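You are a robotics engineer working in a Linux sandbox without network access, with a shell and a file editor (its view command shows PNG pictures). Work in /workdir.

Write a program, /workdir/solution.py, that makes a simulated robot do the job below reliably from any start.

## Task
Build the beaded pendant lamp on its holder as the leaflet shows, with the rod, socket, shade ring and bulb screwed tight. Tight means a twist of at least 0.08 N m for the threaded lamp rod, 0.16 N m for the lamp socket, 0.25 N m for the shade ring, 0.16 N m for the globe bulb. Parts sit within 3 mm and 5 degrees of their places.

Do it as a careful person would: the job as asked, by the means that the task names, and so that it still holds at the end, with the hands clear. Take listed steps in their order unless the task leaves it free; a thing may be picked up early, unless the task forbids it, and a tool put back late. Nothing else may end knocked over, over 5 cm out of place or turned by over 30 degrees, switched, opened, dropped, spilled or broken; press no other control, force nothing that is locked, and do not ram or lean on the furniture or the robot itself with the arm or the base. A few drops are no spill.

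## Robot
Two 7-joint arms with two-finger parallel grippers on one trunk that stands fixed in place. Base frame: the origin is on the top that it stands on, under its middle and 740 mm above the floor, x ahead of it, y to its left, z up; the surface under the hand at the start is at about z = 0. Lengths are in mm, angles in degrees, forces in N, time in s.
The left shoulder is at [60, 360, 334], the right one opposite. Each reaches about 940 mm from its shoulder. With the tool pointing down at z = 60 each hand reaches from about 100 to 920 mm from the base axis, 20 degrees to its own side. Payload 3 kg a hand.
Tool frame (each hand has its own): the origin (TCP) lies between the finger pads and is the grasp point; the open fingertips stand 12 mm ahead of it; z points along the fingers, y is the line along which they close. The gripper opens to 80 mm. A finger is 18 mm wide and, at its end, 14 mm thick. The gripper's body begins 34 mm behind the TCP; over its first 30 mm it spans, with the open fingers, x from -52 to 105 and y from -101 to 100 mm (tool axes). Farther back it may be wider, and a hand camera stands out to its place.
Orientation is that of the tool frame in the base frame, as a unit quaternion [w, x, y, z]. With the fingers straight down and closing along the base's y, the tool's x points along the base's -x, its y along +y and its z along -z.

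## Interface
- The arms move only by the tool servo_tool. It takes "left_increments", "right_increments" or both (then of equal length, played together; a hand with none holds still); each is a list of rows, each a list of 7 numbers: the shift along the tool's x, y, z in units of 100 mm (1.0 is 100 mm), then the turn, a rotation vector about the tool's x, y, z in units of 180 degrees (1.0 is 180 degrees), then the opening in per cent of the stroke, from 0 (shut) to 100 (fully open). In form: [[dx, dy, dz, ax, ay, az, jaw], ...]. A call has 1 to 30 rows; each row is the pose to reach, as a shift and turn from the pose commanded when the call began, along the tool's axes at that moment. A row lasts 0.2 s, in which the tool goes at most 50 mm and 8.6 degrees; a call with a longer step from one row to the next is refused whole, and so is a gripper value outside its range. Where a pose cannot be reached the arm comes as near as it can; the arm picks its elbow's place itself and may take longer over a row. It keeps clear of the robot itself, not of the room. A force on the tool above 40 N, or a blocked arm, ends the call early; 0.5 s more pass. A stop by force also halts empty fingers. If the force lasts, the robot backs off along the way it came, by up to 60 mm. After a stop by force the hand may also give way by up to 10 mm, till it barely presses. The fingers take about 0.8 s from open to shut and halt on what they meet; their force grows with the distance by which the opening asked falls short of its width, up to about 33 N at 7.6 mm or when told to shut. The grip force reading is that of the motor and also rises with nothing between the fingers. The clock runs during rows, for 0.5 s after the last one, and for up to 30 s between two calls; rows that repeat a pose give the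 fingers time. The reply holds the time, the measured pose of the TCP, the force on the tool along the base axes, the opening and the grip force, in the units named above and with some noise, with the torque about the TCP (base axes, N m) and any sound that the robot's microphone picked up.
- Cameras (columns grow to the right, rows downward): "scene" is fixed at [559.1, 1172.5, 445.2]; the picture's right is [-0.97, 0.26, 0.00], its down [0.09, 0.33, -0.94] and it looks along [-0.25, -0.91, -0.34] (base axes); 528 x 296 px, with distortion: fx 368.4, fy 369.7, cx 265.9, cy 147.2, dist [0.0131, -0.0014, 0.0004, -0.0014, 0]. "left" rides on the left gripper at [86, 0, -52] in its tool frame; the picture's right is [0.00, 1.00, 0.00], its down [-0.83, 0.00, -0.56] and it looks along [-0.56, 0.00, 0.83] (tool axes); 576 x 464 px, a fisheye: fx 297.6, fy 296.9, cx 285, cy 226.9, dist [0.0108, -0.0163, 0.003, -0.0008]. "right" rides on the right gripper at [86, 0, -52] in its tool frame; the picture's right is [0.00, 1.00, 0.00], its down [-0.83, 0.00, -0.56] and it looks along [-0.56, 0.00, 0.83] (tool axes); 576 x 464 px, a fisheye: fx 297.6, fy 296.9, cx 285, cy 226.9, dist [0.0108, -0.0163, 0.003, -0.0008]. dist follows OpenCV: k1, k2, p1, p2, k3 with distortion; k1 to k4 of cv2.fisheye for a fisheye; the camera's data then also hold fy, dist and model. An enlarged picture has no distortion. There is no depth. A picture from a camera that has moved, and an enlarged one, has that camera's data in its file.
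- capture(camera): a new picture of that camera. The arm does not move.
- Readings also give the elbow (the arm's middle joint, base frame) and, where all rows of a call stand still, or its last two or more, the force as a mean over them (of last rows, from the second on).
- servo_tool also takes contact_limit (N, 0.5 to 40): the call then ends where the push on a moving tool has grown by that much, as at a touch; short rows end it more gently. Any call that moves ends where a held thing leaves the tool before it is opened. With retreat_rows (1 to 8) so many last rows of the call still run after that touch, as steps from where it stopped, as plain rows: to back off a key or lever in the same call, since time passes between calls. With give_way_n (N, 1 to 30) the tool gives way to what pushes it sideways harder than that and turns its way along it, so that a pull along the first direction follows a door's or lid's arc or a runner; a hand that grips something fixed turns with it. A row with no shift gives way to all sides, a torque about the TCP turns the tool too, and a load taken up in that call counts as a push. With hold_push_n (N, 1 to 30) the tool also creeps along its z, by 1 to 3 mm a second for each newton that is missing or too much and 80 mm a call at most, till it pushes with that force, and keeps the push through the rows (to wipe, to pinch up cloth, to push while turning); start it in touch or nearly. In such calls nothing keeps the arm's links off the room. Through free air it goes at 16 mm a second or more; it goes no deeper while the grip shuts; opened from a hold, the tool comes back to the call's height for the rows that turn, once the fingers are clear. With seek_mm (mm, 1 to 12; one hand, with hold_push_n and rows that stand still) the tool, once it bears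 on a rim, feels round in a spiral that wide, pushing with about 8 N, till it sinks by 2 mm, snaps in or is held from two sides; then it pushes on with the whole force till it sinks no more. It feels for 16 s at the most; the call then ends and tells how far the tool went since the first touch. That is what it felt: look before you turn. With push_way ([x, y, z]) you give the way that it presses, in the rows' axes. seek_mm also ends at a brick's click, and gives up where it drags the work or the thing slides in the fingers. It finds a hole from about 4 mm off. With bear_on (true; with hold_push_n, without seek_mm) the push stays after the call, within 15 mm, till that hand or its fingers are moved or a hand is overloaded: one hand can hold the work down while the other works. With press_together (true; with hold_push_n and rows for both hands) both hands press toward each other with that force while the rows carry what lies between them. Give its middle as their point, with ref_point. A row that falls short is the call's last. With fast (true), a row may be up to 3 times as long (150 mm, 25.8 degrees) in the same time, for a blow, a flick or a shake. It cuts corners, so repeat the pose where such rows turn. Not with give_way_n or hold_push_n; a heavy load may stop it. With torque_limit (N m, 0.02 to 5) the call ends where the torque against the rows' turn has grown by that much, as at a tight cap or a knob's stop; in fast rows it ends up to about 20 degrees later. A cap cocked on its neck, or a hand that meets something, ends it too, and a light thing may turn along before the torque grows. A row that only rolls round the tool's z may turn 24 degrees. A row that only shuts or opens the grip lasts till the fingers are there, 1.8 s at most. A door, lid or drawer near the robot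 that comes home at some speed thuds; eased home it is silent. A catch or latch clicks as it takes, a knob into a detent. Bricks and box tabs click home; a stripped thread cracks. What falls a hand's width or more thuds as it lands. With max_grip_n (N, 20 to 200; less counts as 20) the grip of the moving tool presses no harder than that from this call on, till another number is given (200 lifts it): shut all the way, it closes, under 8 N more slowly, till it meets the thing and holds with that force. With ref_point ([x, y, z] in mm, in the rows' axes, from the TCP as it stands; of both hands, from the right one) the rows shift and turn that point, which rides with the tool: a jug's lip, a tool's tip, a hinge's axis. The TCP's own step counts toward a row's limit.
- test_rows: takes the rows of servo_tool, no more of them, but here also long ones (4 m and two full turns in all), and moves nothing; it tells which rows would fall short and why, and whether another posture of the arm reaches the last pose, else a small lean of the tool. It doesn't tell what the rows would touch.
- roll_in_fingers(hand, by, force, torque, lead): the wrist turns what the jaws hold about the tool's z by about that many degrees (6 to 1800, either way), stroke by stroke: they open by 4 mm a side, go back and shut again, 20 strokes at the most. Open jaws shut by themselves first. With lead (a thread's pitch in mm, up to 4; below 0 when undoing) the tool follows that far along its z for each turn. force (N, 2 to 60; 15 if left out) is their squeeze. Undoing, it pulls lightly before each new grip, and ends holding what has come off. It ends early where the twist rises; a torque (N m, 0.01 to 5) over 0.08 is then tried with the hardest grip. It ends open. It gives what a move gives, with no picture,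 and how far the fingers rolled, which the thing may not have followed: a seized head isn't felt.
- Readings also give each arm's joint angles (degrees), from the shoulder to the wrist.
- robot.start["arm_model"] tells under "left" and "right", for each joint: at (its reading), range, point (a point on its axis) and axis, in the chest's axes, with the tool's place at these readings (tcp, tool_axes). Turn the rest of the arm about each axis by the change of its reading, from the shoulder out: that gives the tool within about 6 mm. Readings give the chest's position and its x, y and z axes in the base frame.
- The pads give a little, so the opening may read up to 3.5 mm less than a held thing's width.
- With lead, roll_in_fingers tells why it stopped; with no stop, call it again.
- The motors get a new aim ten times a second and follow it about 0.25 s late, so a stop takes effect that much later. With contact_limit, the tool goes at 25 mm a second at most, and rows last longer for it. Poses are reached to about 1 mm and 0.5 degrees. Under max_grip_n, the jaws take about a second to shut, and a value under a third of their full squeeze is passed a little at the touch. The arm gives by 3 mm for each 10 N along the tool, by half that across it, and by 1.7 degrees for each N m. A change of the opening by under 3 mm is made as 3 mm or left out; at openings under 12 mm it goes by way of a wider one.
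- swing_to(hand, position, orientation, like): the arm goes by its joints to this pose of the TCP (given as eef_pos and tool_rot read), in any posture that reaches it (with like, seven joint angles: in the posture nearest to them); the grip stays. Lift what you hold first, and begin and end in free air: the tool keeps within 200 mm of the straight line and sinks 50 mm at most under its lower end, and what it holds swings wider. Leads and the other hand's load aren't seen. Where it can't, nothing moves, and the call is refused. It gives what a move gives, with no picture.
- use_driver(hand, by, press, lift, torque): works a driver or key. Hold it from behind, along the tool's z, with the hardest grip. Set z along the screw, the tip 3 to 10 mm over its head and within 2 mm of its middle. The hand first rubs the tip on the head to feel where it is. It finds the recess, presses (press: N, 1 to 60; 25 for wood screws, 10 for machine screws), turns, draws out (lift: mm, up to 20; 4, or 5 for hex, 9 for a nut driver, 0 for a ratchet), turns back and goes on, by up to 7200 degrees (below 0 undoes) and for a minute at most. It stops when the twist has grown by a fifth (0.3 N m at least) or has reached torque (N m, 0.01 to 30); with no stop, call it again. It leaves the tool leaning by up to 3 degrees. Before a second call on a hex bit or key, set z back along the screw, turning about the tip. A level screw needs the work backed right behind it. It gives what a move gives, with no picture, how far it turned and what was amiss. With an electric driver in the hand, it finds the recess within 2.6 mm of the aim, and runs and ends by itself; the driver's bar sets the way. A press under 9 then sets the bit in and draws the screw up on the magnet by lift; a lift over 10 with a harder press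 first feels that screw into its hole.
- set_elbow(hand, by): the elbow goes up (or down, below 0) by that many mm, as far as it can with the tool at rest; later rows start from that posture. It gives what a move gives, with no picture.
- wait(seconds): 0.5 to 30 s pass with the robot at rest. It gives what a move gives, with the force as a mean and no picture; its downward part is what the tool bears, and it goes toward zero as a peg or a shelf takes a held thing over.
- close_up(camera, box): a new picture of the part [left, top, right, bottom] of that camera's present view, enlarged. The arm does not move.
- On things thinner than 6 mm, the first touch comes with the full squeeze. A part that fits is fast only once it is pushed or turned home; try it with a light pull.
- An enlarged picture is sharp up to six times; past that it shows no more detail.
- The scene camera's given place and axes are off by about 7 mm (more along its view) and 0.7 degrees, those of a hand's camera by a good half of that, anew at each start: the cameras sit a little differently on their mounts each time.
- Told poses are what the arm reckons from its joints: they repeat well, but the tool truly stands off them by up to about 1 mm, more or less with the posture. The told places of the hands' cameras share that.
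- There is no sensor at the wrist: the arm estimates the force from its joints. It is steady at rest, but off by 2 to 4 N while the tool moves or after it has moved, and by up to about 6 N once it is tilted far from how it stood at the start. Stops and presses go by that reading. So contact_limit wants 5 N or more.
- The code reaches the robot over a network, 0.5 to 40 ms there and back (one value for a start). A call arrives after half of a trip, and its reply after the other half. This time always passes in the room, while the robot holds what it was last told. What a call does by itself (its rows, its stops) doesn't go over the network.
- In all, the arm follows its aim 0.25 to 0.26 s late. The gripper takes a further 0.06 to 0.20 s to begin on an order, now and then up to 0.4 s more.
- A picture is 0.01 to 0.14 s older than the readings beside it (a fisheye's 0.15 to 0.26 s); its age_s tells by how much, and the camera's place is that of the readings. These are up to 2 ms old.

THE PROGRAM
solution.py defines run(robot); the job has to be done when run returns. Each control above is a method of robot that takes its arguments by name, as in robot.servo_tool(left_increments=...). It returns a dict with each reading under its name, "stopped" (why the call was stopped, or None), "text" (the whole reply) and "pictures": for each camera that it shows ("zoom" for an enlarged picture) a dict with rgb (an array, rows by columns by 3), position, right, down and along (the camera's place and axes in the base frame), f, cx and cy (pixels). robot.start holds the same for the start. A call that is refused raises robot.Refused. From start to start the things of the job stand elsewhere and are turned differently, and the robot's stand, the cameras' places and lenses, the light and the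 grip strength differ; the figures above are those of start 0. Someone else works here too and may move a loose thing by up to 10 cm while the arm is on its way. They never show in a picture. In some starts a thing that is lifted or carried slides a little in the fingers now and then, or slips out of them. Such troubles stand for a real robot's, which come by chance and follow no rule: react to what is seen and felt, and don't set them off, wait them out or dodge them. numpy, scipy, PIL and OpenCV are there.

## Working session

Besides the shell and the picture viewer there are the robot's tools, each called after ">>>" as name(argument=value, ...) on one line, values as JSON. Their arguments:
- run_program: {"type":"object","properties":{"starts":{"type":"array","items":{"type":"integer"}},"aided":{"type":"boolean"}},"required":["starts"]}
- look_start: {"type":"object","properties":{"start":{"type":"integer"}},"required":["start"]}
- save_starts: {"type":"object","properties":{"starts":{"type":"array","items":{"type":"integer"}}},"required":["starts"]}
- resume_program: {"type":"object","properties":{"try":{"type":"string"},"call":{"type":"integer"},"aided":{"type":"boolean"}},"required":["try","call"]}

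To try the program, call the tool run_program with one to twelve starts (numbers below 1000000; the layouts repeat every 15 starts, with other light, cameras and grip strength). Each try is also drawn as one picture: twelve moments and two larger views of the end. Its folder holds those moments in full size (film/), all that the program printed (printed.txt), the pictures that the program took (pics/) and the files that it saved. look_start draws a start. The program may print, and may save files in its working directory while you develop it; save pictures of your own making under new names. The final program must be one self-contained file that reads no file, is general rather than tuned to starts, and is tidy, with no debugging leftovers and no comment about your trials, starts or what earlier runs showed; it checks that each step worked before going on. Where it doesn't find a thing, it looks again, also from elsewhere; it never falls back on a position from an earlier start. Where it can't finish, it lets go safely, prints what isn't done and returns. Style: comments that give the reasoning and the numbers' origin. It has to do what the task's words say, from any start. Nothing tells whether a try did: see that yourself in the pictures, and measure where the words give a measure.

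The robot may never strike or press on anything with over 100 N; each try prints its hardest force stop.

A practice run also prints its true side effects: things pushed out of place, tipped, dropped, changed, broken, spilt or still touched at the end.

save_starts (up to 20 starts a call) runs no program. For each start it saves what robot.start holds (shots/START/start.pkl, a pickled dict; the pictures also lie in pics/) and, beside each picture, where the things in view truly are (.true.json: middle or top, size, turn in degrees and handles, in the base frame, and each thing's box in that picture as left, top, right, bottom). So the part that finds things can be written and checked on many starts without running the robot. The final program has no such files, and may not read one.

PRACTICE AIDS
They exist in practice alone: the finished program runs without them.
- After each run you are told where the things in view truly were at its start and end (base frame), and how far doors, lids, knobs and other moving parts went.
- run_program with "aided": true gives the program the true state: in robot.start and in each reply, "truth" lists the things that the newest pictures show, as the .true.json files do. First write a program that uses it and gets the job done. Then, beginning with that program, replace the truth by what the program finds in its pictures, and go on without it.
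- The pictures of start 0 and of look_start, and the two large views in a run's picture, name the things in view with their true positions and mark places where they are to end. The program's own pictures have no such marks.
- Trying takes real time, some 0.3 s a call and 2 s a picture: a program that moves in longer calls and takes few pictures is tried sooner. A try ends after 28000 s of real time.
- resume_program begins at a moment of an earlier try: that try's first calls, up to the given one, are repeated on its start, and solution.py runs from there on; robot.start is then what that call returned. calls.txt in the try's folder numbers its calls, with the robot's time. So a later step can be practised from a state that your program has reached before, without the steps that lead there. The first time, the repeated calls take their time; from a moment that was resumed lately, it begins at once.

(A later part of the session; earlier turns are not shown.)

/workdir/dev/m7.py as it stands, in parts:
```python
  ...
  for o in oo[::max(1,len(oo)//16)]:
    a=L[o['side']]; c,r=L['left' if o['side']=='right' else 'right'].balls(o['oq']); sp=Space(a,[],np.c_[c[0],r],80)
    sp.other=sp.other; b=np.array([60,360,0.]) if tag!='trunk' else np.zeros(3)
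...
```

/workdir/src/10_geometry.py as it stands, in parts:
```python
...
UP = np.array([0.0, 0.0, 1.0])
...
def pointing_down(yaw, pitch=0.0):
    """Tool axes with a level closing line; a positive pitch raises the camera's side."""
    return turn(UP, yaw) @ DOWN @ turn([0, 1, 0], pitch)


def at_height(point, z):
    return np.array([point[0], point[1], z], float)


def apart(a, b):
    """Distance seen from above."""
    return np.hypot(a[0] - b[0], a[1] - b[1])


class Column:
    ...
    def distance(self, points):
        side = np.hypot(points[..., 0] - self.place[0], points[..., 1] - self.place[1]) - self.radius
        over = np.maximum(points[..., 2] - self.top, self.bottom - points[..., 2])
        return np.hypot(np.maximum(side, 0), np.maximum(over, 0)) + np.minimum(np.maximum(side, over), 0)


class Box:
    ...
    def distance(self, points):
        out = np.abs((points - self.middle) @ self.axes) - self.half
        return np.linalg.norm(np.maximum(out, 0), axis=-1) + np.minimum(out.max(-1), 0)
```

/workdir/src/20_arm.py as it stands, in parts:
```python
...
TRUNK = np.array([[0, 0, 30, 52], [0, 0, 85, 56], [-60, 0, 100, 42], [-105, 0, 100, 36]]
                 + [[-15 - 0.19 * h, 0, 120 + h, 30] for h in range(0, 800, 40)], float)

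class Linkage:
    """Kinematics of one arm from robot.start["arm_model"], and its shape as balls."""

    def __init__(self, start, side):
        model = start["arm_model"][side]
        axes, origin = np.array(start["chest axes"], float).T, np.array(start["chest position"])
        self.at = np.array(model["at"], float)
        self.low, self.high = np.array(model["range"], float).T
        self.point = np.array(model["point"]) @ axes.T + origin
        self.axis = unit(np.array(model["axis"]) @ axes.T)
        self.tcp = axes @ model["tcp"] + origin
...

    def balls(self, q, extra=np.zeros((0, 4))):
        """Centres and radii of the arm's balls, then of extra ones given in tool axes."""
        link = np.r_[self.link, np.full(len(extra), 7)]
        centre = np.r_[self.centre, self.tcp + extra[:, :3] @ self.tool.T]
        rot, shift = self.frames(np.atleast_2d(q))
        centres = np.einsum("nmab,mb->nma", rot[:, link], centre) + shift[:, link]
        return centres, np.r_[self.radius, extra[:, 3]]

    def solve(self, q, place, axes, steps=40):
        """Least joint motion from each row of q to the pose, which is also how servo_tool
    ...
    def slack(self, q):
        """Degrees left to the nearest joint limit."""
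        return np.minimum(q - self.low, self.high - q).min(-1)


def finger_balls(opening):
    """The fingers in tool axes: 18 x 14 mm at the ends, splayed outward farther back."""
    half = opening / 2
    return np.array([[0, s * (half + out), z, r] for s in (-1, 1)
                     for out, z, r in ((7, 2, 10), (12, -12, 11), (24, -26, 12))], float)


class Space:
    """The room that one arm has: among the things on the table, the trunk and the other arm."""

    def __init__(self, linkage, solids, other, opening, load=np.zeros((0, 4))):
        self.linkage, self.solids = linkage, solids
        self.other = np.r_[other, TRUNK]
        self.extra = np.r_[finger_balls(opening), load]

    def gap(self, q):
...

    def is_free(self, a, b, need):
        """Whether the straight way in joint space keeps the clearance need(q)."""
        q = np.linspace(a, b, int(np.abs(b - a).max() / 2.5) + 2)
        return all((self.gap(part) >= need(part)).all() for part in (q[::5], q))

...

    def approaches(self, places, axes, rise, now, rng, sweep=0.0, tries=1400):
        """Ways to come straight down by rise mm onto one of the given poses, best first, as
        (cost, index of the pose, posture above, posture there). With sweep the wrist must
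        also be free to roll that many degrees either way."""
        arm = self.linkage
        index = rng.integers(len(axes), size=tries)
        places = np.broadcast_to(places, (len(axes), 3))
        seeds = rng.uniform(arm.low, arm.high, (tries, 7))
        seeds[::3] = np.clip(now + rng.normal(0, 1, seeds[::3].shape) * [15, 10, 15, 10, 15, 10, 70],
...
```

View /workdir/tmp/a.png

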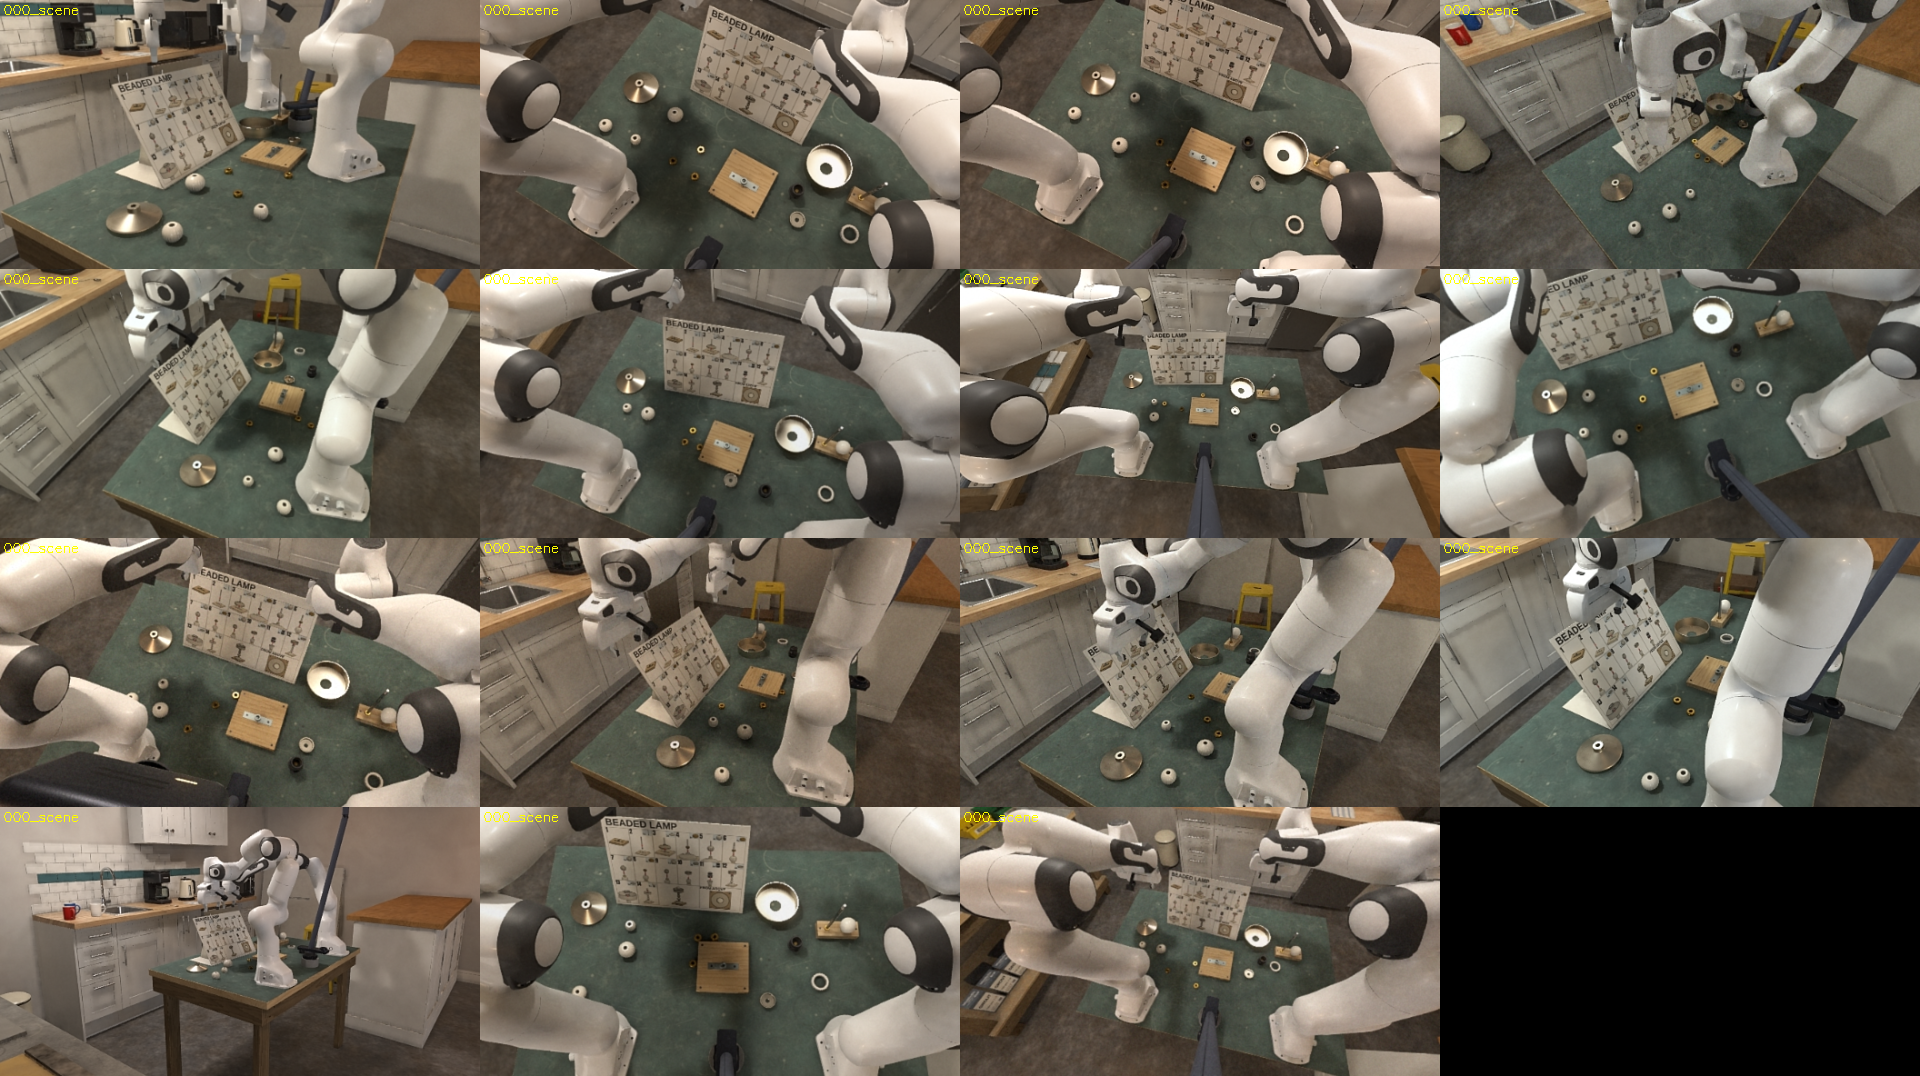

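```bash
cd /workdir && tail -12 runs/011_start13/printed.txt | cut -c1-260; wc -l runs/011_start13/calls.txt; tail -32 runs/011_start13/calls.txt | cut -c1-150; python - <<'EOF'
import pickle
D=pickle.load(open('/workdir/runs/005_start13/d_geom.pkl','rb'))
print([(i,d['tag']) for i,d in enumerate(D)])
import cv2,numpy as np
ims=[cv2.resize(D[i]['zoom']['rgb'][...,::-1],(380,380),interpolation=cv2.INTER_AREA) for i in list(range(7,16))+list(range(23,len(D)))]
while len(ims)%5: ims.append(ims[0]*0)
cv2.imwrite('/workdir/tmp/a.png',np.vstack([np.hstack(ims[i:i+5]) for i in range(0,len(ims),5)]))
EOF
```

```text
  [Previous line repeated 1 more time]
  File "solution.py", line 338, in swing
    try: s.call('swing_to',hand=s.side,position=p[0].tolist(),orientation=quat(R[0]),like=q.tolist())
         ~~~~~~^^^^^^^^^^^^^^^^^^^^^^^^^^^^^^^^^^^^^^^^^^^^^^^^^^^^^^^^^^^^^^^^^^^^^^^^^^^^^^^^^^^^^^
  File "solution.py", line 323, in call
    r=getattr(s.r,name)(**kw); s.st.update(r); s.last=r; return r
    return self._answer()
           ~~~~~~~~~~~~^^
Refused: it found no way there; nothing moved
122 runs/011_start13/calls.txt
91 246.4 s capture
92 247.6 s servo_tool
93 247.6 s capture
94 248.5 s servo_tool
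95 250.7 s swing_to
96 252.5 s swing_to
97 253.2 s servo_tool
98 253.2 s capture
99 254.2 s servo_tool
100 255.1 s servo_tool
101 256.6 s servo_tool
102 256.6 s capture
103 256.6 s close_up
104 258.1 s servo_tool
105 259.9 s swing_to
106 261.1 s swing_to
107 262.1 s swing_to
108 263.2 s swing_to
109 263.9 s servo_tool
110 264.6 s servo_tool
111 267.3 s servo_tool
112 268.9 s servo_tool
113 268.9 s capture
114 270.0 s servo_tool
115 270.0 s capture
116 271.1 s servo_tool
117 273.5 s swing_to
118 275.6 s swing_to
119 277.1 s swing_to
120 278.3 s swing_to
121 279.1 s swing_to
122 280.0 s swing_to
[(0, 'bush'), (1, 'bush'), (2, 'bush'), (3, 'bush'), (4, 'bush'), (5, 'bush'), (6, 'bush'), (7, 'cup'), (8, 'cup'), (9, 'socket'), (10, 'socket'), (11, 'ring'), (12, 'shade'), (13, 'rodtop'), (14, 'rodfoot'), (15, 'bulb'), (16, 'bush'), (17, 'bush'), (18, 'bush'), (19, 'bush'), (20, 'bush'), (21, 'bush'), (22, 'bush'), (23, 'collar'), (24, 'collar'), (25, 'large'), (26, 'large'), (27, 'small'), (28, 'canopy'), (29, 'canopy'), (30, 'canopy')]
```

View /workdir/tmp/a.png

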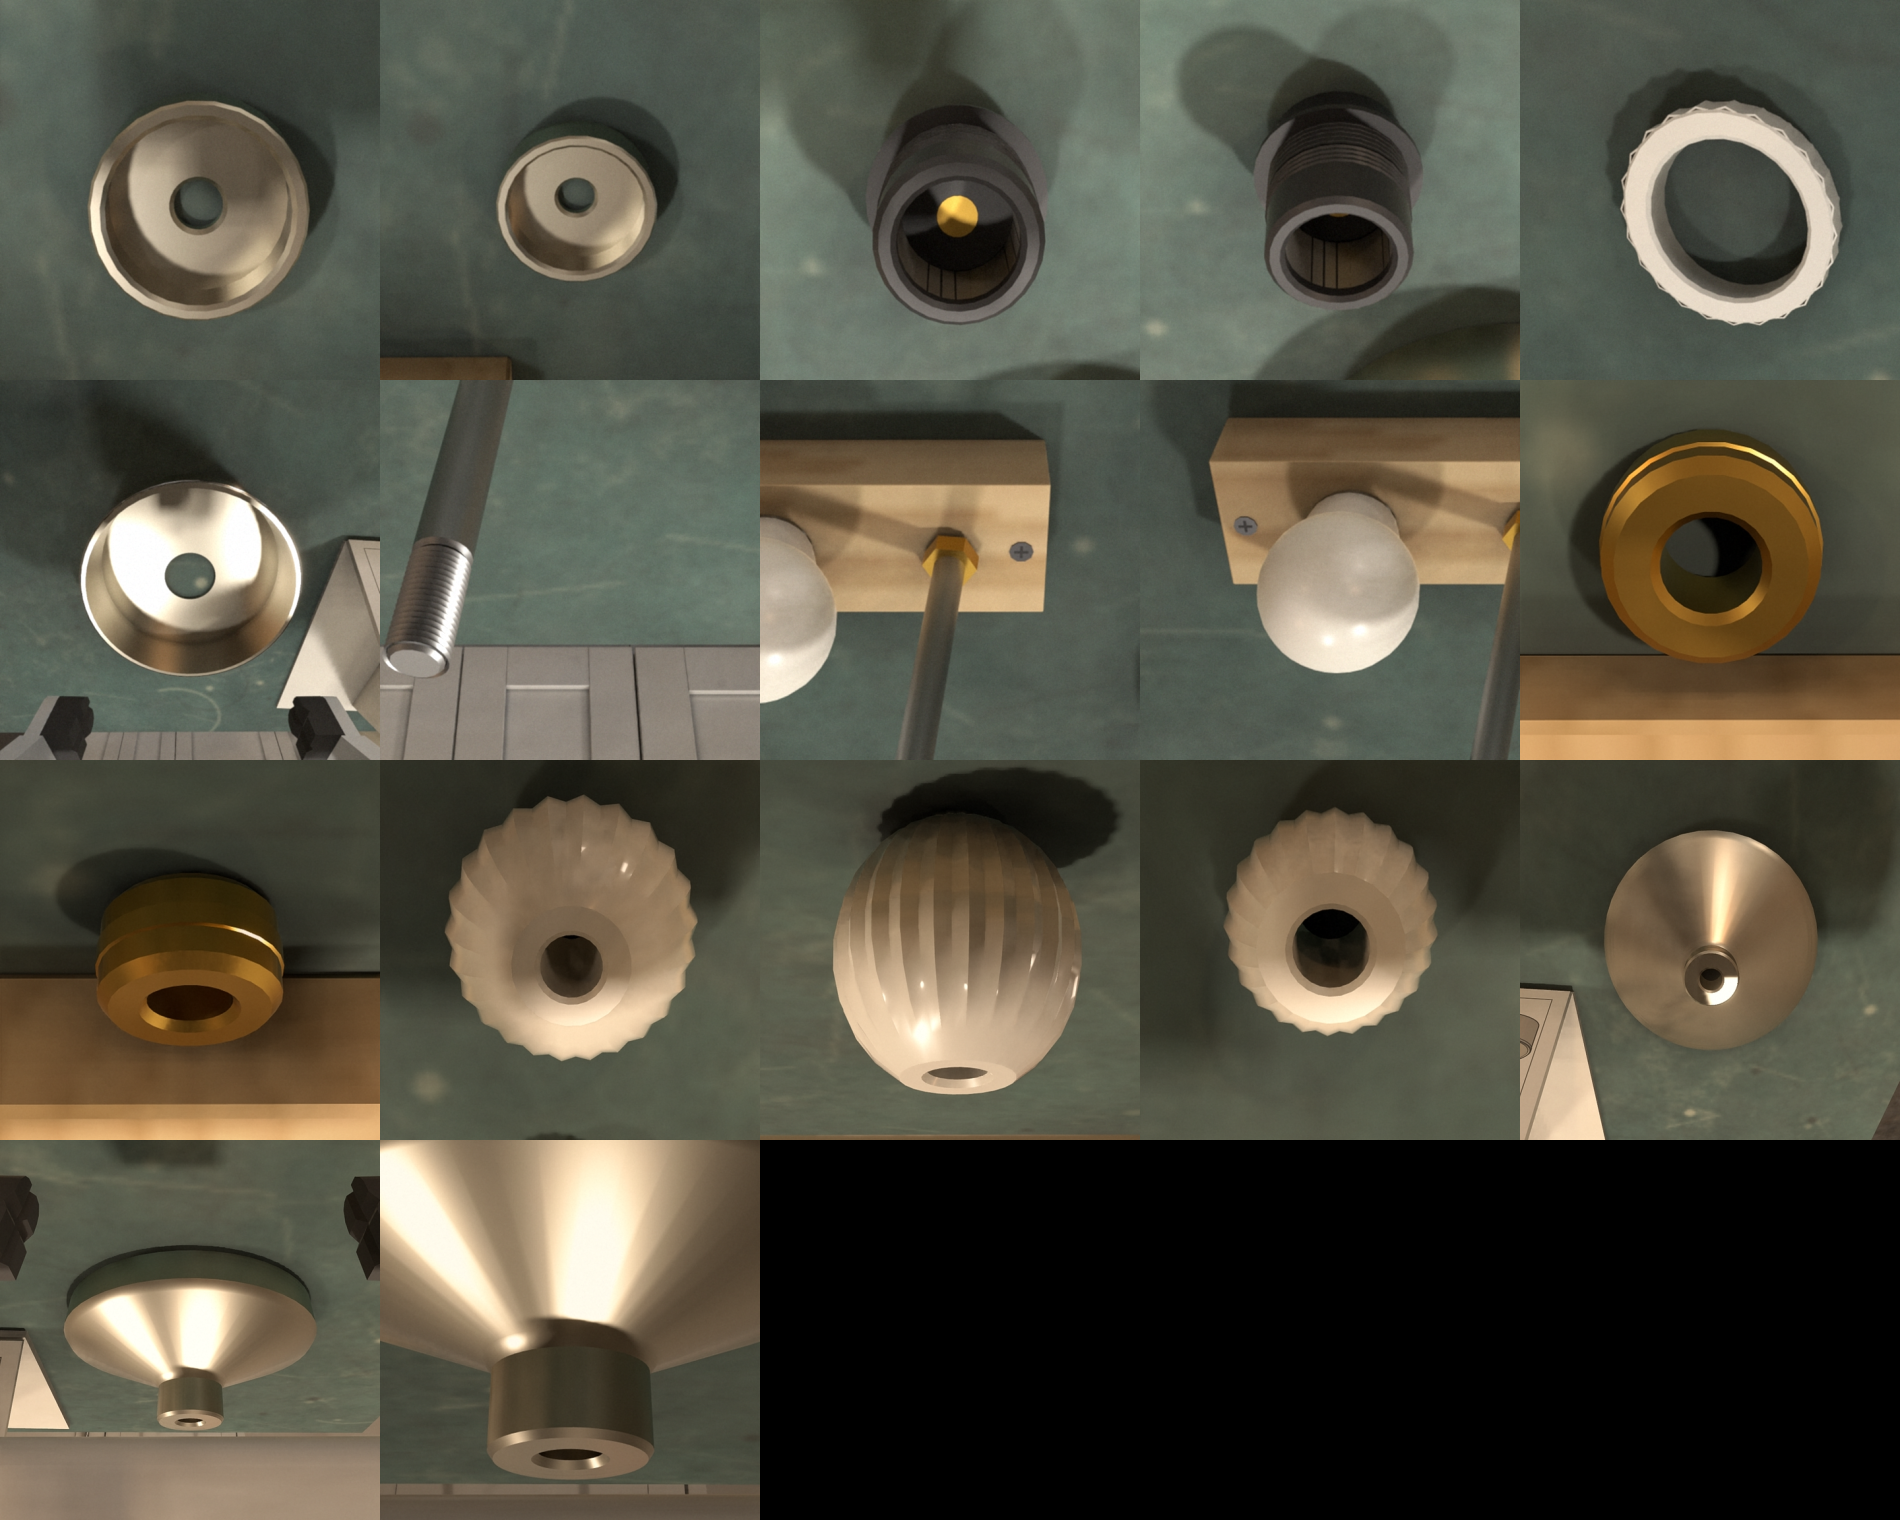

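```bash
cd /workdir && python - <<'EOF'
import re
s=open('src/20_arm.py').read()
a=s.index('class Space:'); b=s.index('    def is_free(')
s=s[:a]+'''def gaps(centres, radius, balls):
    """For each posture and each of its balls, the gap to the nearest of other balls."""
    squares = (centres ** 2).sum(2)[..., None] + (balls[:, :3] ** 2).sum(1)
    between = np.sqrt(np.maximum(squares - 2 * centres @ balls[:, :3].T, 0))
    return (between - balls[:, 3]).min(2) - radius


class Space:
    """The room that one arm has among the things on the table, the trunk and the other arm."""

    def __init__(self, linkage, solids, other, opening, load):
        self.linkage, self.solids, self.other = linkage, solids, other
        self.extra = np.r_[finger_balls(opening), load]

    def gap(self, q):
        """Least clearance in mm for each row of joint angles. The links, which the balls fit
        more loosely than the fingers, are given some mm more."""
        arm = self.linkage
        centres, radius = arm.balls(q, self.extra)
        link = np.r_[arm.link, np.full(len(self.extra), 8)]         # 8: fingers and load
        a, b = arm.pairs
        own = np.linalg.norm(centres[:, a] - centres[:, b], axis=2) - radius[a] - radius[b]
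        gap = (own - np.where(link[a] > 5, KEEP_OUT, 0) * (link[b] <= 1)).min(1)
        a, b = link == 8, link <= 2
        own = np.linalg.norm(centres[:, a, None] - centres[:, None, b], axis=3)
        gap = np.minimum(gap, (own - radius[a, None] - radius[b] - 10).min((1, 2)))
        shy = radius + np.where(link == 8, 10, KEEP_OUT)
        gap = np.minimum(gap, gaps(centres, shy, self.other)[:, link > 2].min(1))
        grown = (radius + np.select([link == 8, link == 7], [0, 2], 10))[link > 2]
        centres = centres[:, link > 2]
        gap = np.minimum(gap, gaps(centres, grown, TRUNK).min(1))
        gap = np.minimum(gap, (centres[..., 2] - grown + 3).min(1))
        for solid in self.solids:
            gap = np.minimum(gap, (solid.distance(centres) - grown).min(1))
        return gap

'''+s[b:]
s=s.replace('''

class Linkage:''','''
KEEP_OUT = 45.0     # the controller halts a hand up to this far from an arm's foot or shoulder
NO_BALLS = np.zeros((0, 4))


class Linkage:''')
s=s.replace("def balls(self, q, extra=np.zeros((0, 4))):","def balls(self, q, extra=NO_BALLS):")
open('src/20_arm.py','w').write(s)
EOF
cat > dev/p1.py <<'EOF'
import pickle,glob,time,sys
exec(''.join(open(f).read() for f in sorted(glob.glob('src/[12]*.py'))))
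sys.path.insert(0,'dev'); from lay import layout
np.set_printoptions(precision=0,suppress=True,linewidth=200)
S=pickle.load(open('shots/13/start.pkl','rb'))
L={h:Linkage(S,h) for h in('left','right')}
rng=np.random.default_rng(0)
def stem(a):
    c,r=a.balls(a.at); m=a.link==0
    f=at_height(a.point[1],0)
    return np.r_[np.c_[c[0,m],r[m]],[[*(f+z*UP),58] for z in range(160,380,40)]]
now=np.array([0,-10,0,130,0,60,0.])
for name,P,w,h,rise,sw in [('bead',(144,473,17.5),42,35,50,0),('bead',(179,451,17.5),42,35,50,0),('bead',(195,322,21),51,42,50,0),('bead',(190,285,21),51,42,50,0),('collar',(176,255,16),24,12,50,0),('collar',(211,384,16),24,12,50,0),('ring',(196,-372,16),52,13,50,0),('socket',(138,-246,42),37,48,50,0),('cup',(77,116,16),47,14,50,0),('rod',(61,-81,195),10,0,50,0),('bulb',(20,-122,58),48,0,50,0),('lamp',(200,243,200),40,0,60,0),('lamp',(200,243,250),40,0,30,85),('lamp',(200,243,310),48,0,30,85),('lamp',(270,14,250),40,0,30,85)]:
  for side in L:
    a=L[side]; sp=Space(a,[],stem(L['left' if side=='right' else 'right']),w+14,NO_BALLS); out=[]
    if apart(P,a.point[1])>900: continue
    t=time.time()
    for pitch in (0,15,-15,30,-30,45,-45) if not sw else (0,):
        A=sp.approaches(np.array(P,float),pointing_down(np.arange(-180,180,10.),pitch),rise,now,rng,sw)
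        out.append(f"{pitch}:{A[0][0]:.0f}/g{sp.gap(A[0][3])[0]:.0f}/s{a.slack(A[0][3]):.0f}/w{A[0][3][4]:.0f}" if A else f'{pitch}:-')
    print(name,P,side,' '.join(out),round(time.time()-t,1))
EOF
python dev/p1.py
```

```text
bead (144, 473, 17.5) left 0:- 15:- -15:83/g9/s6/w109 30:- -30:- 45:- -45:- 2.3
bead (144, 473, 17.5) right 0:- 15:- -15:- 30:- -30:- 45:- -45:- 2.1
bead (179, 451, 17.5) left 0:- 15:- -15:62/g9/s16/w-147 30:- -30:153/g0/s2/w-100 45:88/g2/s12/w81 -45:- 2.3
bead (179, 451, 17.5) right 0:- 15:- -15:- 30:- -30:- 45:- -45:- 2.1
bead (195, 322, 21) left 0:- 15:- -15:67/g12/s9/w-123 30:- -30:- 45:- -45:- 2.3
bead (195, 322, 21) right 0:- 15:- -15:40/g12/s41/w-23 30:- -30:60/g4/s42/w-4 45:- -45:- 2.2
bead (190, 285, 21) left 0:- 15:- -15:56/g12/s12/w131 30:- -30:109/g4/s5/w-93 45:82/g5/s10/w-76 -45:- 2.3
bead (190, 285, 21) right 0:- 15:- -15:36/g12/s53/w1 30:- -30:59/g4/s44/w1 45:61/g5/s33/w131 -45:- 2.3
collar (176, 255, 16) left 0:- 15:- -15:73/g7/s12/w126 30:- -30:- 45:59/g7/s10/w-48 -45:- 2.3
collar (176, 255, 16) right 0:55/g5/s57/w-9 15:- -15:43/g7/s46/w-1 30:- -30:- 45:44/g8/s45/w27 -45:- 2.4
collar (211, 384, 16) left 0:- 15:- -15:62/g7/s14/w138 30:- -30:- 45:70/g4/s7/w-29 -45:- 2.3
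collar (211, 384, 16) right 0:- 15:- -15:102/g5/s2/w-77 30:- -30:- 45:60/g4/s35/w53 -45:- 2.1
ring (196, -372, 16) left 0:- 15:- -15:49/g7/s36/w-2 30:- -30:- 45:- -45:- 2.2
ring (196, -372, 16) right 0:- 15:- -15:73/g7/s8/w120 30:- -30:- 45:- -45:- 2.2
socket (138, -246, 42) left 0:- 15:- -15:31/g17/s46/w-4 30:- -30:29/g25/s44/w1 45:- -45:- 2.4
socket (138, -246, 42) right 0:- 15:- -15:63/g17/s9/w132 30:- -30:- 45:- -45:- 2.1
cup (77, 116, 16) left 0:71/g7/s15/w-119 15:64/g7/s21/w138 -15:62/g7/s12/w-152 30:64/g7/s14/w125 -30:- 45:47/g8/s16/w45 -45:- 2.5
cup (77, 116, 16) right 0:48/g7/s40/w-60 15:42/g7/s47/w-37 -15:44/g7/s41/w-4 30:39/g7/s55/w-3 -30:- 45:40/g8/s54/w10 -45:- 2.4
rod (61, -81, 195) left 0:23/g30/s26/w4 15:18/g41/s38/w-1 -15:22/g57/s37/w5 30:21/g37/s47/w10 -30:23/g50/s42/w19 45:21/g48/s43/w36 -45:24/g47/s42/w33 2.6
rod (61, -81, 195) right 0:58/g49/s4/w-66 15:38/g23/s8/w-3 -15:48/g14/s9/w9 30:33/g42/s11/w45 -30:37/g42/s9/w32 45:27/g37/s18/w31 -45:30/g37/s18/w29 2.5
bulb (20, -122, 58) left 0:31/g29/s39/w-54 15:30/g16/s41/w-5 -15:26/g31/s42/w-3 30:28/g21/s55/w-30 -30:32/g16/s49/w1 45:38/g9/s50/w31 -45:40/g9/s48/w-1 2.5
bulb (20, -122, 58) right 0:91/g3/s13/w-117 15:55/g15/s9/w-128 -15:51/g16/s12/w-142 30:65/g15/s7/w132 -30:63/g14/s6/w-158 45:66/g9/s13/w122 -45:87/g9/s9/w155 2.4
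lamp (200, 243, 200) left 0:- 15:- -15:- 30:55/g30/s3/w-18 -30:50/g43/s4/w25 45:27/g39/s11/w-0 -45:30/g64/s11/w4 2.3
lamp (200, 243, 200) right 0:22/g32/s63/w-5 15:29/g18/s54/w0 -15:20/g46/s53/w-5 30:26/g31/s65/w16 -30:21/g45/s40/w-5 45:24/g37/s56/w37 -45:23/g56/s64/w36 2.6
lamp (200, 243, 250) left 0:- 0.2
lamp (200, 243, 250) right 0:- 0.3
lamp (200, 243, 310) left 0:- 0.2
lamp (200, 243, 310) right 0:- 0.3
lamp (270, 14, 250) left 0:20/g62/s23/w3 0.3
lamp (270, 14, 250) right 0:19/g63/s27/w4 0.3
```

```bash
cd /workdir && cat dev/e9.py | head -40; sed -i 's/sp=Space(a,\[\],np.c_\[c\[0\],r\],80)/sp=Space(a,[],np.c_[c[0],r],80,NO_BALLS)/' dev/m7.py; python dev/m7.py | cut -c1-150
```

```text
import re,pickle
def run(robot):
    L,R=setup(robot); out=[]
    def probe(h,tag,p0,p1,Rt):
        rv=turn_vector(h.aR.T@Rt); P=[h.ap+(p0-h.ap)*f for f in np.linspace(.2,1,5)]+[p0+(p1-p0)*f for f in np.linspace(0,1,26)[1:]]
        F=list(np.linspace(.2,1,5))+[1]*25
        r=robot.test_rows(**{h.side+'_increments':[[*map(float,h.aR.T@(p-h.ap)/100),*map(float,rv*f/180),100] for p,f in zip(P,F)]})
        m=re.search(r'\(row (\d+): ([^;]*); short by ([\d.]+) mm and ([\d.]+)',r['text'])
        if not m: out.append(dict(tag=tag,side=h.side,why='ok',text=r['text'])); return
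        k=int(m[1])-1; q=h.q; pp,ff=h.ap,0
        for i in range(k+1):
            tgt=P[i] if i<k else P[i]-unit(P[i]-pp)*min(float(m[3]),np.linalg.norm(P[i]-pp))
            for s in (.25,.5,.75,1): q,ok=h.arm.solve(q,pp+(tgt-pp)*s,h.aR@turn(unit(rv),np.linalg.norm(rv)*(ff+(F[i]-ff)*s)))
            pp,ff=P[i],F[i]
        out.append(dict(tag=tag,side=h.side,why=m[2],row=k,short=float(m[3]),deg=float(m[4]),q=q[0],ok=ok[0],oq=h.other.q,p=tgt,R=Rt))
    L.goto(np.array([-100,10,0,120,0,50,-60.]),[LEAF]); R.goto(np.array([45,0,0,130,0,50,0.]),[LEAF])
    base=np.array([60,360,0.])
    for i in range(70):
        az=rng.uniform(-85,-35); u=np.array([np.cos(np.radians(az)),np.sin(np.radians(az)),0]); z=rng.choice([15,15,100,220,300])
        probe(R,'other',base+320*u+z*UP,base+70*u+z*UP,pointing_down(rng.uniform(-40,190),rng.choice([0,0,-20,20,-35])))
    for i in range(40):
        az=rng.uniform(-90,50); u=np.array([np.cos(np.radians(az)),np.sin(np.radians(az)),0]); z=rng.choice([15,60,200,300])
        probe(R,'trunk',250*u+z*UP,0*u+z*UP,pointing_down(rng.uniform(-40,190),rng.choice([0,0,-20,20])))
    R.goto(PARK,[LEAF])
    L.goto(np.array([-30,10,5,155,150,-15,-40.]),[LEAF]); print(L.q,L.p)
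    for i in range(70):
        az=rng.uniform(10,70); u=np.array([np.cos(np.radians(az)),np.sin(np.radians(az)),0]); z=rng.choice([15,15,40])
        d=rng.uniform(-180,180)
        probe(L,'own',base+215*u+z*UP,base+90*u+z*UP,turn([np.cos(d),np.sin(d),0],rng.choice([0,0,10,20]))@pointing_down(np.degrees(np.arctan2(-L.R[0,1],L.R[1,1]))+rng.uniform(-130,130)))
    pickle.dump(out,open('probe.pkl','wb'))
Counter({('own', "the arm would meet the robot's body"): 70, ('other', "the arm would meet the robot's body"): 44, ('trunk', "the arm would meet the r
other z 15 r 155 u_tool [-8.  6.  0.] gap 20 ball 32 vs 8 wrist r 227
other z 15 r 196 u_tool [9. 5. 0.] gap 40 ball 38 vs 2 wrist r 257
other z 15 r 188 u_tool [-8.  6. -3.] gap -22 ball 32 vs 8 wrist r 187
other z 15 r 199 u_tool [-9. -1. -3.] gap 10 ball 32 vs 9 wrist r 212
other z 15 r 140 u_tool [-7. -7.  3.] gap 32 ball 45 vs 2 wrist r 244
other z 15 r 215 u_tool [ 3.  9. -1.] gap 40 ball 44 vs 0 wrist r 291
other z 15 r 159 u_tool [6. 8. 2.] gap 35 ball 50 vs 2 wrist r 247
other z 15 r 189 u_tool [ -2. -10.   2.] gap 40 ball 45 vs 2 wrist r 278
other z 15 r 134 u_tool [-6. -7.  4.] gap 36 ball 45 vs 2 wrist r 253
other z 15 r 289 u_tool [ 5.  8. -4.] gap 105 ball 44 vs 0 wrist r 314
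other z 100 r 194 u_tool [9. 4. 0.] gap 39 ball 38 vs 7 wrist r 267
other z 100 r 204 u_tool [-3. 10.  0.] gap 43 ball 44 vs 9 wrist r 282
other z 100 r 157 u_tool [-10.   1.   0.] gap 31 ball 32 vs 5 wrist r 236
other z 100 r 159 u_tool [-10.  -2.   0.] gap 38 ball 32 vs 5 wrist r 241
other z 100 r 126 u_tool [-9. -4.  3.] gap 47 ball 36 vs 8 wrist r 246
other z 100 r 138 u_tool [-8. -5.  3.] gap 50 ball 40 vs 9 wrist r 264
other z 100 r 170 u_tool [-4. -9.  3.] gap 51 ball 45 vs 7 wrist r 275
other z 100 r 126 u_tool [-8. -3.  5.] gap 71 ball 46 vs 0 wrist r 249
trunk z 15 r 89 u_tool [-7.  7.  0.] gap 142 ball 45 vs 4 wrist r 126
trunk z 15 r 144 u_tool [10.  1.  0.] gap 135 ball 50 vs 4 wrist r 146
trunk z 15 r 89 u_tool [-9.  4.  0.] gap 137 ball 45 vs 4 wrist r 131
trunk z 15 r 110 u_tool [-5.  9.  0.] gap 134 ball 40 vs 0 wrist r 130
trunk z 15 r 144 u_tool [10. -1.  0.] gap 182 ball 50 vs 2 wrist r 163
trunk z 15 r 88 u_tool [9. 5. 0.] gap 173 ball 50 vs 4 wrist r 135
trunk z 15 r 105 u_tool [9. 2. 3.] gap 252 ball 28 vs 9 wrist r 107
trunk z 60 r 79 u_tool [8. 6. 0.] gap 187 ball 50 vs 4 wrist r 120
trunk z 60 r 100 u_tool [-5.  9.  0.] gap 234 ball 40 vs 0 wrist r 142
trunk z 60 r 75 u_tool [ 8. -4.  3.] gap 211 ball 50 vs 0 wrist r 92
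trunk z 60 r 90 u_tool [-7.  7. -2.] gap 180 ball 40 vs 0 wrist r 81
trunk z 60 r 78 u_tool [ 9. -4.  3.] gap 178 ball 50 vs 0 wrist r 102
trunk z 60 r 100 u_tool [-9.  0. -3.] gap 176 ball 45 vs 4 wrist r 107
trunk z 60 r 130 u_tool [ 1. 10. -0.] gap 157 ball 45 vs 0 wrist r 117
trunk z 60 r 139 u_tool [ 9.  3. -3.] gap 262 ball 44 vs 0 wrist r 158
trunk z 60 r 100 u_tool [-3.  9.  1.] gap 157 ball 45 vs 0 wrist r 114
trunk z 60 r 97 u_tool [-9. -4. -3.] gap 210 ball 45 vs 4 wrist r 124
trunk z 200 r 115 u_tool [-6.  8.  0.] gap 302 ball 28 vs 11 wrist r 119
trunk z 200 r 20 u_tool [-9.  2.  3.] gap 238 ball 45 vs 9 wrist r 119
trunk z 200 r 37 u_tool [5. 8. 2.] gap 219 ball 44 vs 10 wrist r 85
trunk z 200 r 20 u_tool [-7.  6.  3.] gap 217 ball 45 vs 9 wrist r 103
trunk z 200 r 56 u_tool [9. 0. 3.] gap 233 ball 50 vs 9 wrist r 123
trunk z 300 r 69 u_tool [10. -0.  0.] gap 197 ball 50 vs 10 wrist r 88
trunk z 300 r 17 u_tool [-10.   3.   0.] gap 186 ball 45 vs 11 wrist r 80
trunk z 300 r 5 u_tool [5. 9. 0.] gap 223 ball 50 vs 11 wrist r 88
trunk z 300 r 60 u_tool [-0. 10.  0.] gap 259 ball 50 vs 11 wrist r 120
trunk z 300 r 76 u_tool [ 2. 10.  0.] gap 245 ball 35 vs 10 wrist r 78
trunk z 300 r 29 u_tool [ 8. -5.  3.] gap 191 ball 50 vs 10 wrist r 95
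trunk z 300 r 90 u_tool [-5.  9. -2.] gap 233 ball 32 vs 14 wrist r 66
trunk z 300 r 90 u_tool [-8.  5. -3.] gap 276 ball 32 vs 14 wrist r 90
own z 15 r 175 u_tool [ 6. -8.  0.] gap 26 ball 40 vs 0 wrist r 204
own z 15 r 180 u_tool [-6.  8.  0.] gap 33 ball 44 vs 0 wrist r 256
own z 15 r 145 u_tool [-9.  5.  0.] gap 32 ball 44 vs 0 wrist r 226
own z 15 r 193 u_tool [-4. -9.  0.] gap 31 ball 45 vs 2 wrist r 275
own z 15 r 154 u_tool [-10.  -3.   0.] gap 48 ball 35 vs 0 wrist r 235
own z 15 r 190 u_tool [-4.  9.  0.] gap 32 ball 50 vs 2 wrist r 262
own z 15 r 190 u_tool [-4.  9.  0.] gap 30 ball 50 vs 2 wrist r 262
own z 15 r 190 u_tool [-5.  9.  0.] gap 34 ball 50 vs 2 wrist r 262
own z 15 r 180 u_tool [ 9. -5.  0.] gap 28 ball 38 vs 0 wrist r 216
own z 15 r 193 u_tool [-5. -9. -1.] gap 26 ball 40 vs 0 wrist r 245
own z 15 r 180 u_tool [-5.  8.  0.] gap 30 ball 50 vs 2 wrist r 253
own z 15 r 198 u_tool [ 5.  9. -1.] gap 29 ball 44 vs 0 wrist r 226
own z 15 r 180 u_tool [-8. -5. -2.] gap 23 ball 32 vs 11 wrist r 225
own z 15 r 150 u_tool [-10.  -3.   0.] gap 45 ball 33 vs 9 wrist r 243
own z 15 r 150 u_tool [-6.  7.  3.] gap 38 ball 50 vs 0 wrist r 292
own z 15 r 145 u_tool [-10.  -0.   1.] gap 50 ball 35 vs 0 wrist r 255
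own z 40 r 204 u_tool [10.  3.  0.] gap 34 ball 38 vs 0 wrist r 234
own z 40 r 165 u_tool [-8.  6.  0.] gap 37 ball 44 vs 0 wrist r 247
own z 40 r 199 u_tool [-0. 10.  0.] gap 28 ball 50 vs 0 wrist r 261
own z 40 r 183 u_tool [8. 5. 0.] gap 32 ball 38 vs 0 wrist r 230
own z 40 r 200 u_tool [ 8.  6. -2.] gap 22 ball 32 vs 11 wrist r 224
```

```bash
cd /workdir && python - <<'EOF'
s=open('src/20_arm.py').read()
a=s.index('    def gap(self, q):'); b=s.index('    def is_free(')
s=s[:a]+'''    def clearances(self, q):
        """For each row of joint angles, the mm left between the arm and itself, to the other
        arm, from its links to the things about, and from fingers and load to them."""
        arm = self.linkage
        centres, radius = arm.balls(q, self.extra)
        link = np.r_[arm.link, np.full(len(self.extra), 8)]         # 8: fingers and load
        shy = radius + np.where(link == 8, 10, KEEP_OUT)
        a, b = arm.pairs
        own = np.linalg.norm(centres[:, a] - centres[:, b], axis=2) - radius[b]
        own = (own - np.where((link[a] > 5) & (link[b] <= 1), shy[a], radius[a])).min(1)
        a, b = link == 8, link <= 2
        tips = np.linalg.norm(centres[:, a, None] - centres[:, None, b], axis=3)
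        own = np.minimum(own, (tips - shy[a, None] - radius[b]).min((1, 2)))
        other = gaps(centres, shy, self.other)[:, link > 1].min(1)
        # The balls fit the links more loosely than the hand, so these are given some mm more.
        grown = (radius + np.select([link == 8, link == 7], [0, 2], 10))[link > 2]
        centres, link = centres[:, link > 2], link[link > 2]
        things = gaps(centres, grown, TRUNK)
        for solid in self.solids:
            things = np.minimum(things, solid.distance(centres) - grown)
        table = (centres[..., 2] - grown)[:, link < 8]
        links = np.minimum(things[:, link < 8], table + 3).min(1)
        return np.c_[own, other, links, things[:, link == 8].min(1)]

    def gap(self, q):
        return self.clearances(q).min(1)

'''+s[b:]
a=s.index('    def approaches(')
s=s[:a]+'''    def approaches(self, places, axes, rise, now, rng, sweep=0.0, tries=1200):
        """Ways to come straight down by rise mm onto one of the given poses, best first.
        With sweep the wrist must also be free to roll that many degrees either way."""
        arm = self.linkage
        index = rng.integers(len(axes), size=tries)
        seeds = rng.uniform(arm.low, arm.high, (tries, 7))
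        seeds[::3] = np.clip(now + rng.normal(0, 1, seeds[::3].shape) * [15, 10, 15, 10, 15, 10, 70],
                             arm.low, arm.high)

        def cost(q, clear, slack):
            """Room and distance from the joints' ends count most; then a short way there and
            a forearm that is not twisted, from which the other places are easy to reach."""
            travel = np.abs(q - now) @ [1, 1, 1, 1, 0.8, 0.8, 0.35]
            room = (120 / (np.maximum(clear, 0) + 4)).sum(1) + 150 / (np.maximum(slack, 0) + 2)
            return np.where((clear.min(1) > 0) & (slack >= 2), room + travel / 25 + (q[:, 4] / 50) ** 2, np.inf)

        for kept in (60, 200):      # the second round searches near the best of the first
            there, ok = arm.solve(seeds, places[index], axes[index], 25)
            if not ok.any():
                return []
            there, index = there[ok], index[ok]
            clear, slack = self.clearances(there), arm.slack(there)
            order = np.lexsort((-np.minimum(clear.min(1), slack - 2), cost(there, clear, slack)))[:kept]
            there, index, clear, slack = there[order], index[order], clear[order], slack[order]
            if kept == 60:
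                seeds = np.repeat(there, 10, 0) + rng.normal(0, 10, (10 * len(there), 7))
                index = (np.repeat(index, 10) + rng.integers(-2, 3, len(seeds))) % len(axes)
        for roll in np.linspace(-sweep, sweep, 9) if sweep else ():
            rolled = there + [0, 0, 0, 0, 0, 0, roll]
            clear, slack = np.minimum(clear, self.clearances(rolled)), np.minimum(slack, arm.slack(rolled))
        above = there
        for height in np.linspace(0, rise, int(np.ceil(rise / 15)) + 1)[1:]:
            above, ok = arm.solve(above, places[index] + height * UP, axes[index], 8)
            clear = np.minimum(clear, self.clearances(above))
            slack = np.minimum(slack, np.where(ok, arm.slack(above), 0))
        costs = cost(above, clear, slack)
        return [Approach(costs[i], places[index[i]], axes[index[i]], above[i], there[i])
                for i in np.argsort(costs) if np.isfinite(costs[i])]
'''
s=s.replace("KEEP_OUT = 45.0     # the controller halts a hand up to this far from an arm's foot or shoulder","KEEP_OUT = 34.0     # the controller halts a hand about this far from an arm's foot or shoulder")
s=s.replace("class Space:","""Approach = namedtuple("Approach", "cost place axes above there")    # above, there: joint angles


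class Space:""")
open('src/20_arm.py','w').write(s)
s=open('src/10_geometry.py').read()
s=s.replace("import cv2\n","from collections import namedtuple\n\nimport cv2\n",1)
open('src/10_geometry.py','w').write(s)
s=open('dev/p1.py').read()
s=s.replace("A=sp.approaches(np.array(P,float),","A=sp.approaches(np.tile(np.array(P,float),(36,1)),").replace("A[0][3]","A[0].there").replace("(0,15,-15,30,-30,45,-45)","(0,-10,-20,20,40)").replace("g{sp.gap(A[0].there)[0]:.0f}","g{sp.clearances(A[0].there)[0,:3]}").replace("(200,243,250),40,0,30,85","(200,243,250),40,0,30,30").replace("(200,243,310),48,0,30,85","(200,243,310),48,0,30,45")
open('dev/p1.py','w').write(s)
EOF
python dev/p1.py
```

```text
bead (144, 473, 17.5) left 0:- -10:45/g[ 23. 588.  35.]/s9/w-136 -20:50/g[ 35. 591.  18.]/s13/w-145 20:- 40:72/g[  1. 448.  38.]/s7/w96 1.4
bead (144, 473, 17.5) right 0:- -10:- -20:- 20:- 40:- 1.1
bead (179, 451, 17.5) left 0:72/g[  2. 585.  50.]/s7/w-157 -10:43/g[ 25. 596.  35.]/s10/w-135 -20:50/g[ 23. 590.  18.]/s14/w-145 20:- 40:50/g[  8. 388.  38.]/s9/w92 1.5
bead (179, 451, 17.5) right 0:- -10:- -20:- 20:- 40:- 1.3
bead (195, 322, 21) left 0:- -10:48/g[ 19. 477.  38.]/s9/w-142 -20:48/g[ 22. 405.  21.]/s14/w148 20:- 40:79/g[  0. 536.  41.]/s7/w-83 1.4
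bead (195, 322, 21) right 0:- -10:24/g[39. 19. 38.]/s44/w-21 -20:24/g[39. 29. 21.]/s43/w-9 20:- 40:- 1.6
bead (190, 285, 21) left 0:85/g[  2. 442.  54.]/s6/w-154 -10:43/g[ 24. 444.  38.]/s11/w-141 -20:49/g[ 26. 355.  21.]/s14/w149 20:- 40:52/g[  8. 391.  41.]/s9/w-87 1.4
bead (190, 285, 21) right 0:26/g[43.  9. 54.]/s53/w-10 -10:20/g[39. 32. 38.]/s53/w-2 -20:22/g[39. 41. 21.]/s50/w-1 20:- 40:28/g[63.  7. 41.]/s39/w17 1.4
collar (176, 255, 16) left 0:58/g[  9. 413.  49.]/s7/w-157 -10:42/g[ 35. 407.  33.]/s12/w-138 -20:51/g[ 23. 372.  16.]/s14/w148 20:70/g[  1. 318.  47.]/s16/w-141 40:44/g[  9. 358.  36.]/s11/w-73 1.4
collar (176, 255, 16) right 0:21/g[45. 16. 49.]/s57/w-0 -10:20/g[41. 38. 33.]/s54/w-1 -20:22/g[39. 48. 16.]/s50/w-0 20:44/g[67.  1. 47.]/s32/w-21 40:24/g[63. 14. 36.]/s47/w26 1.3
collar (211, 384, 16) left 0:63/g[  5. 545.  49.]/s7/w-156 -10:41/g[ 25. 578.  33.]/s11/w-140 -20:51/g[ 34. 585.  16.]/s13/w-144 20:- 40:49/g[ 10. 589.  36.]/s9/w-76 1.3
collar (211, 384, 16) right 0:- -10:44/g[41.  3. 33.]/s19/w-56 -20:33/g[39. 11. 16.]/s27/w-28 20:- 40:29/g[48. 11. 36.]/s36/w33 1.4
ring (196, -372, 16) left 0:- -10:26/g[40. 18. 33.]/s36/w-1 -20:28/g[41. 23. 16.]/s34/w-1 20:- 40:- 1.4
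ring (196, -372, 16) right 0:- -10:48/g[ 15. 500.  33.]/s10/w-147 -20:49/g[ 23. 498.  16.]/s15/w147 20:- 40:- 1.3
socket (138, -246, 42) left 0:- -10:19/g[62. 22. 59.]/s52/w-1 -20:19/g[61. 32. 42.]/s44/w-2 20:- 40:32/g[40.  4. 62.]/s53/w29 1.4
socket (138, -246, 42) right 0:- -10:54/g[ 21. 400.  59.]/s6/w-134 -20:59/g[  9. 310.  42.]/s12/w149 20:- 40:64/g[  3. 315.  62.]/s6/w-90 1.3
cup (77, 116, 16) left 0:40/g[ 38. 246.  45.]/s16/w-123 -10:46/g[ 34. 280.  20.]/s16/w132 -20:38/g[ 36. 275.  16.]/s16/w-123 20:40/g[ 36. 275.  16.]/s16/w126 40:33/g[ 58. 250.  24.]/s13/w59 1.5
cup (77, 116, 16) right 0:25/g[49. 53. 29.]/s42/w-74 -10:23/g[57. 46. 26.]/s45/w-55 -20:23/g[70. 38. 16.]/s48/w-3 20:22/g[60. 39. 26.]/s39/w12 40:20/g[64. 32. 36.]/s50/w6 1.3
rod (61, -81, 195) left 0:18/g[ 62. 139.  30.]/s26/w1 -10:18/g[ 49. 101.  51.]/s32/w8 -20:17/g[52. 89. 76.]/s38/w13 20:15/g[62. 66. 46.]/s42/w-12 40:17/g[51. 60. 49.]/s48/w21 1.2
rod (61, -81, 195) right 0:42/g[ 62. 265.  58.]/s5/w-74 -10:36/g[ 66. 234.  21.]/s12/w-66 -20:34/g[ 70. 240.  20.]/s8/w36 20:29/g[ 58. 229.  13.]/s11/w-1 40:23/g[ 59. 228.  34.]/s16/w28 1.4
bulb (20, -122, 58) left 0:25/g[40. 51. 29.]/s37/w-44 -10:23/g[40. 44. 38.]/s40/w-23 -20:21/g[45. 35. 47.]/s45/w-4 20:21/g[60. 45. 20.]/s48/w-16 40:23/g[47. 18. 43.]/s55/w11 1.3
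bulb (20, -122, 58) right 0:50/g[ 50. 293.  29.]/s13/w-116 -10:41/g[ 41. 301.  38.]/s13/w-147 -20:51/g[ 20. 295.  18.]/s10/w139 20:48/g[ 50. 264.   6.]/s10/w-84 40:46/g[ 23. 279.  20.]/s14/w-150 1.5
lamp (200, 243, 200) left 0:- -10:- -20:49/g[ 43. 420. 200.]/s3/w-56 20:- 40:23/g[ 42. 406. 203.]/s9/w-0 0.9
lamp (200, 243, 200) right 0:15/g[ 44.  43. 110.]/s63/w-1 -10:14/g[ 44.  63. 124.]/s57/w-3 -20:14/g[ 44.  75. 136.]/s52/w-5 20:16/g[ 61.  34. 156.]/s62/w11 40:16/g[ 60.  46. 196.]/s62/w23 1.1
lamp (200, 243, 250) left 0:- 0.1
lamp (200, 243, 250) right 0:15/g[ 39.  44. 110.]/s65/w-0 0.2
lamp (200, 243, 310) left 0:58/g[ 56. 444. 221.]/s2/w-35 0.2
lamp (200, 243, 310) right 0:17/g[ 39.  60. 113.]/s70/w-0 0.2
lamp (270, 14, 250) left 0:14/g[ 62. 245. 192.]/s23/w-0 0.2
lamp (270, 14, 250) right 0:14/g[ 63. 220. 137.]/s27/w1 0.2
```

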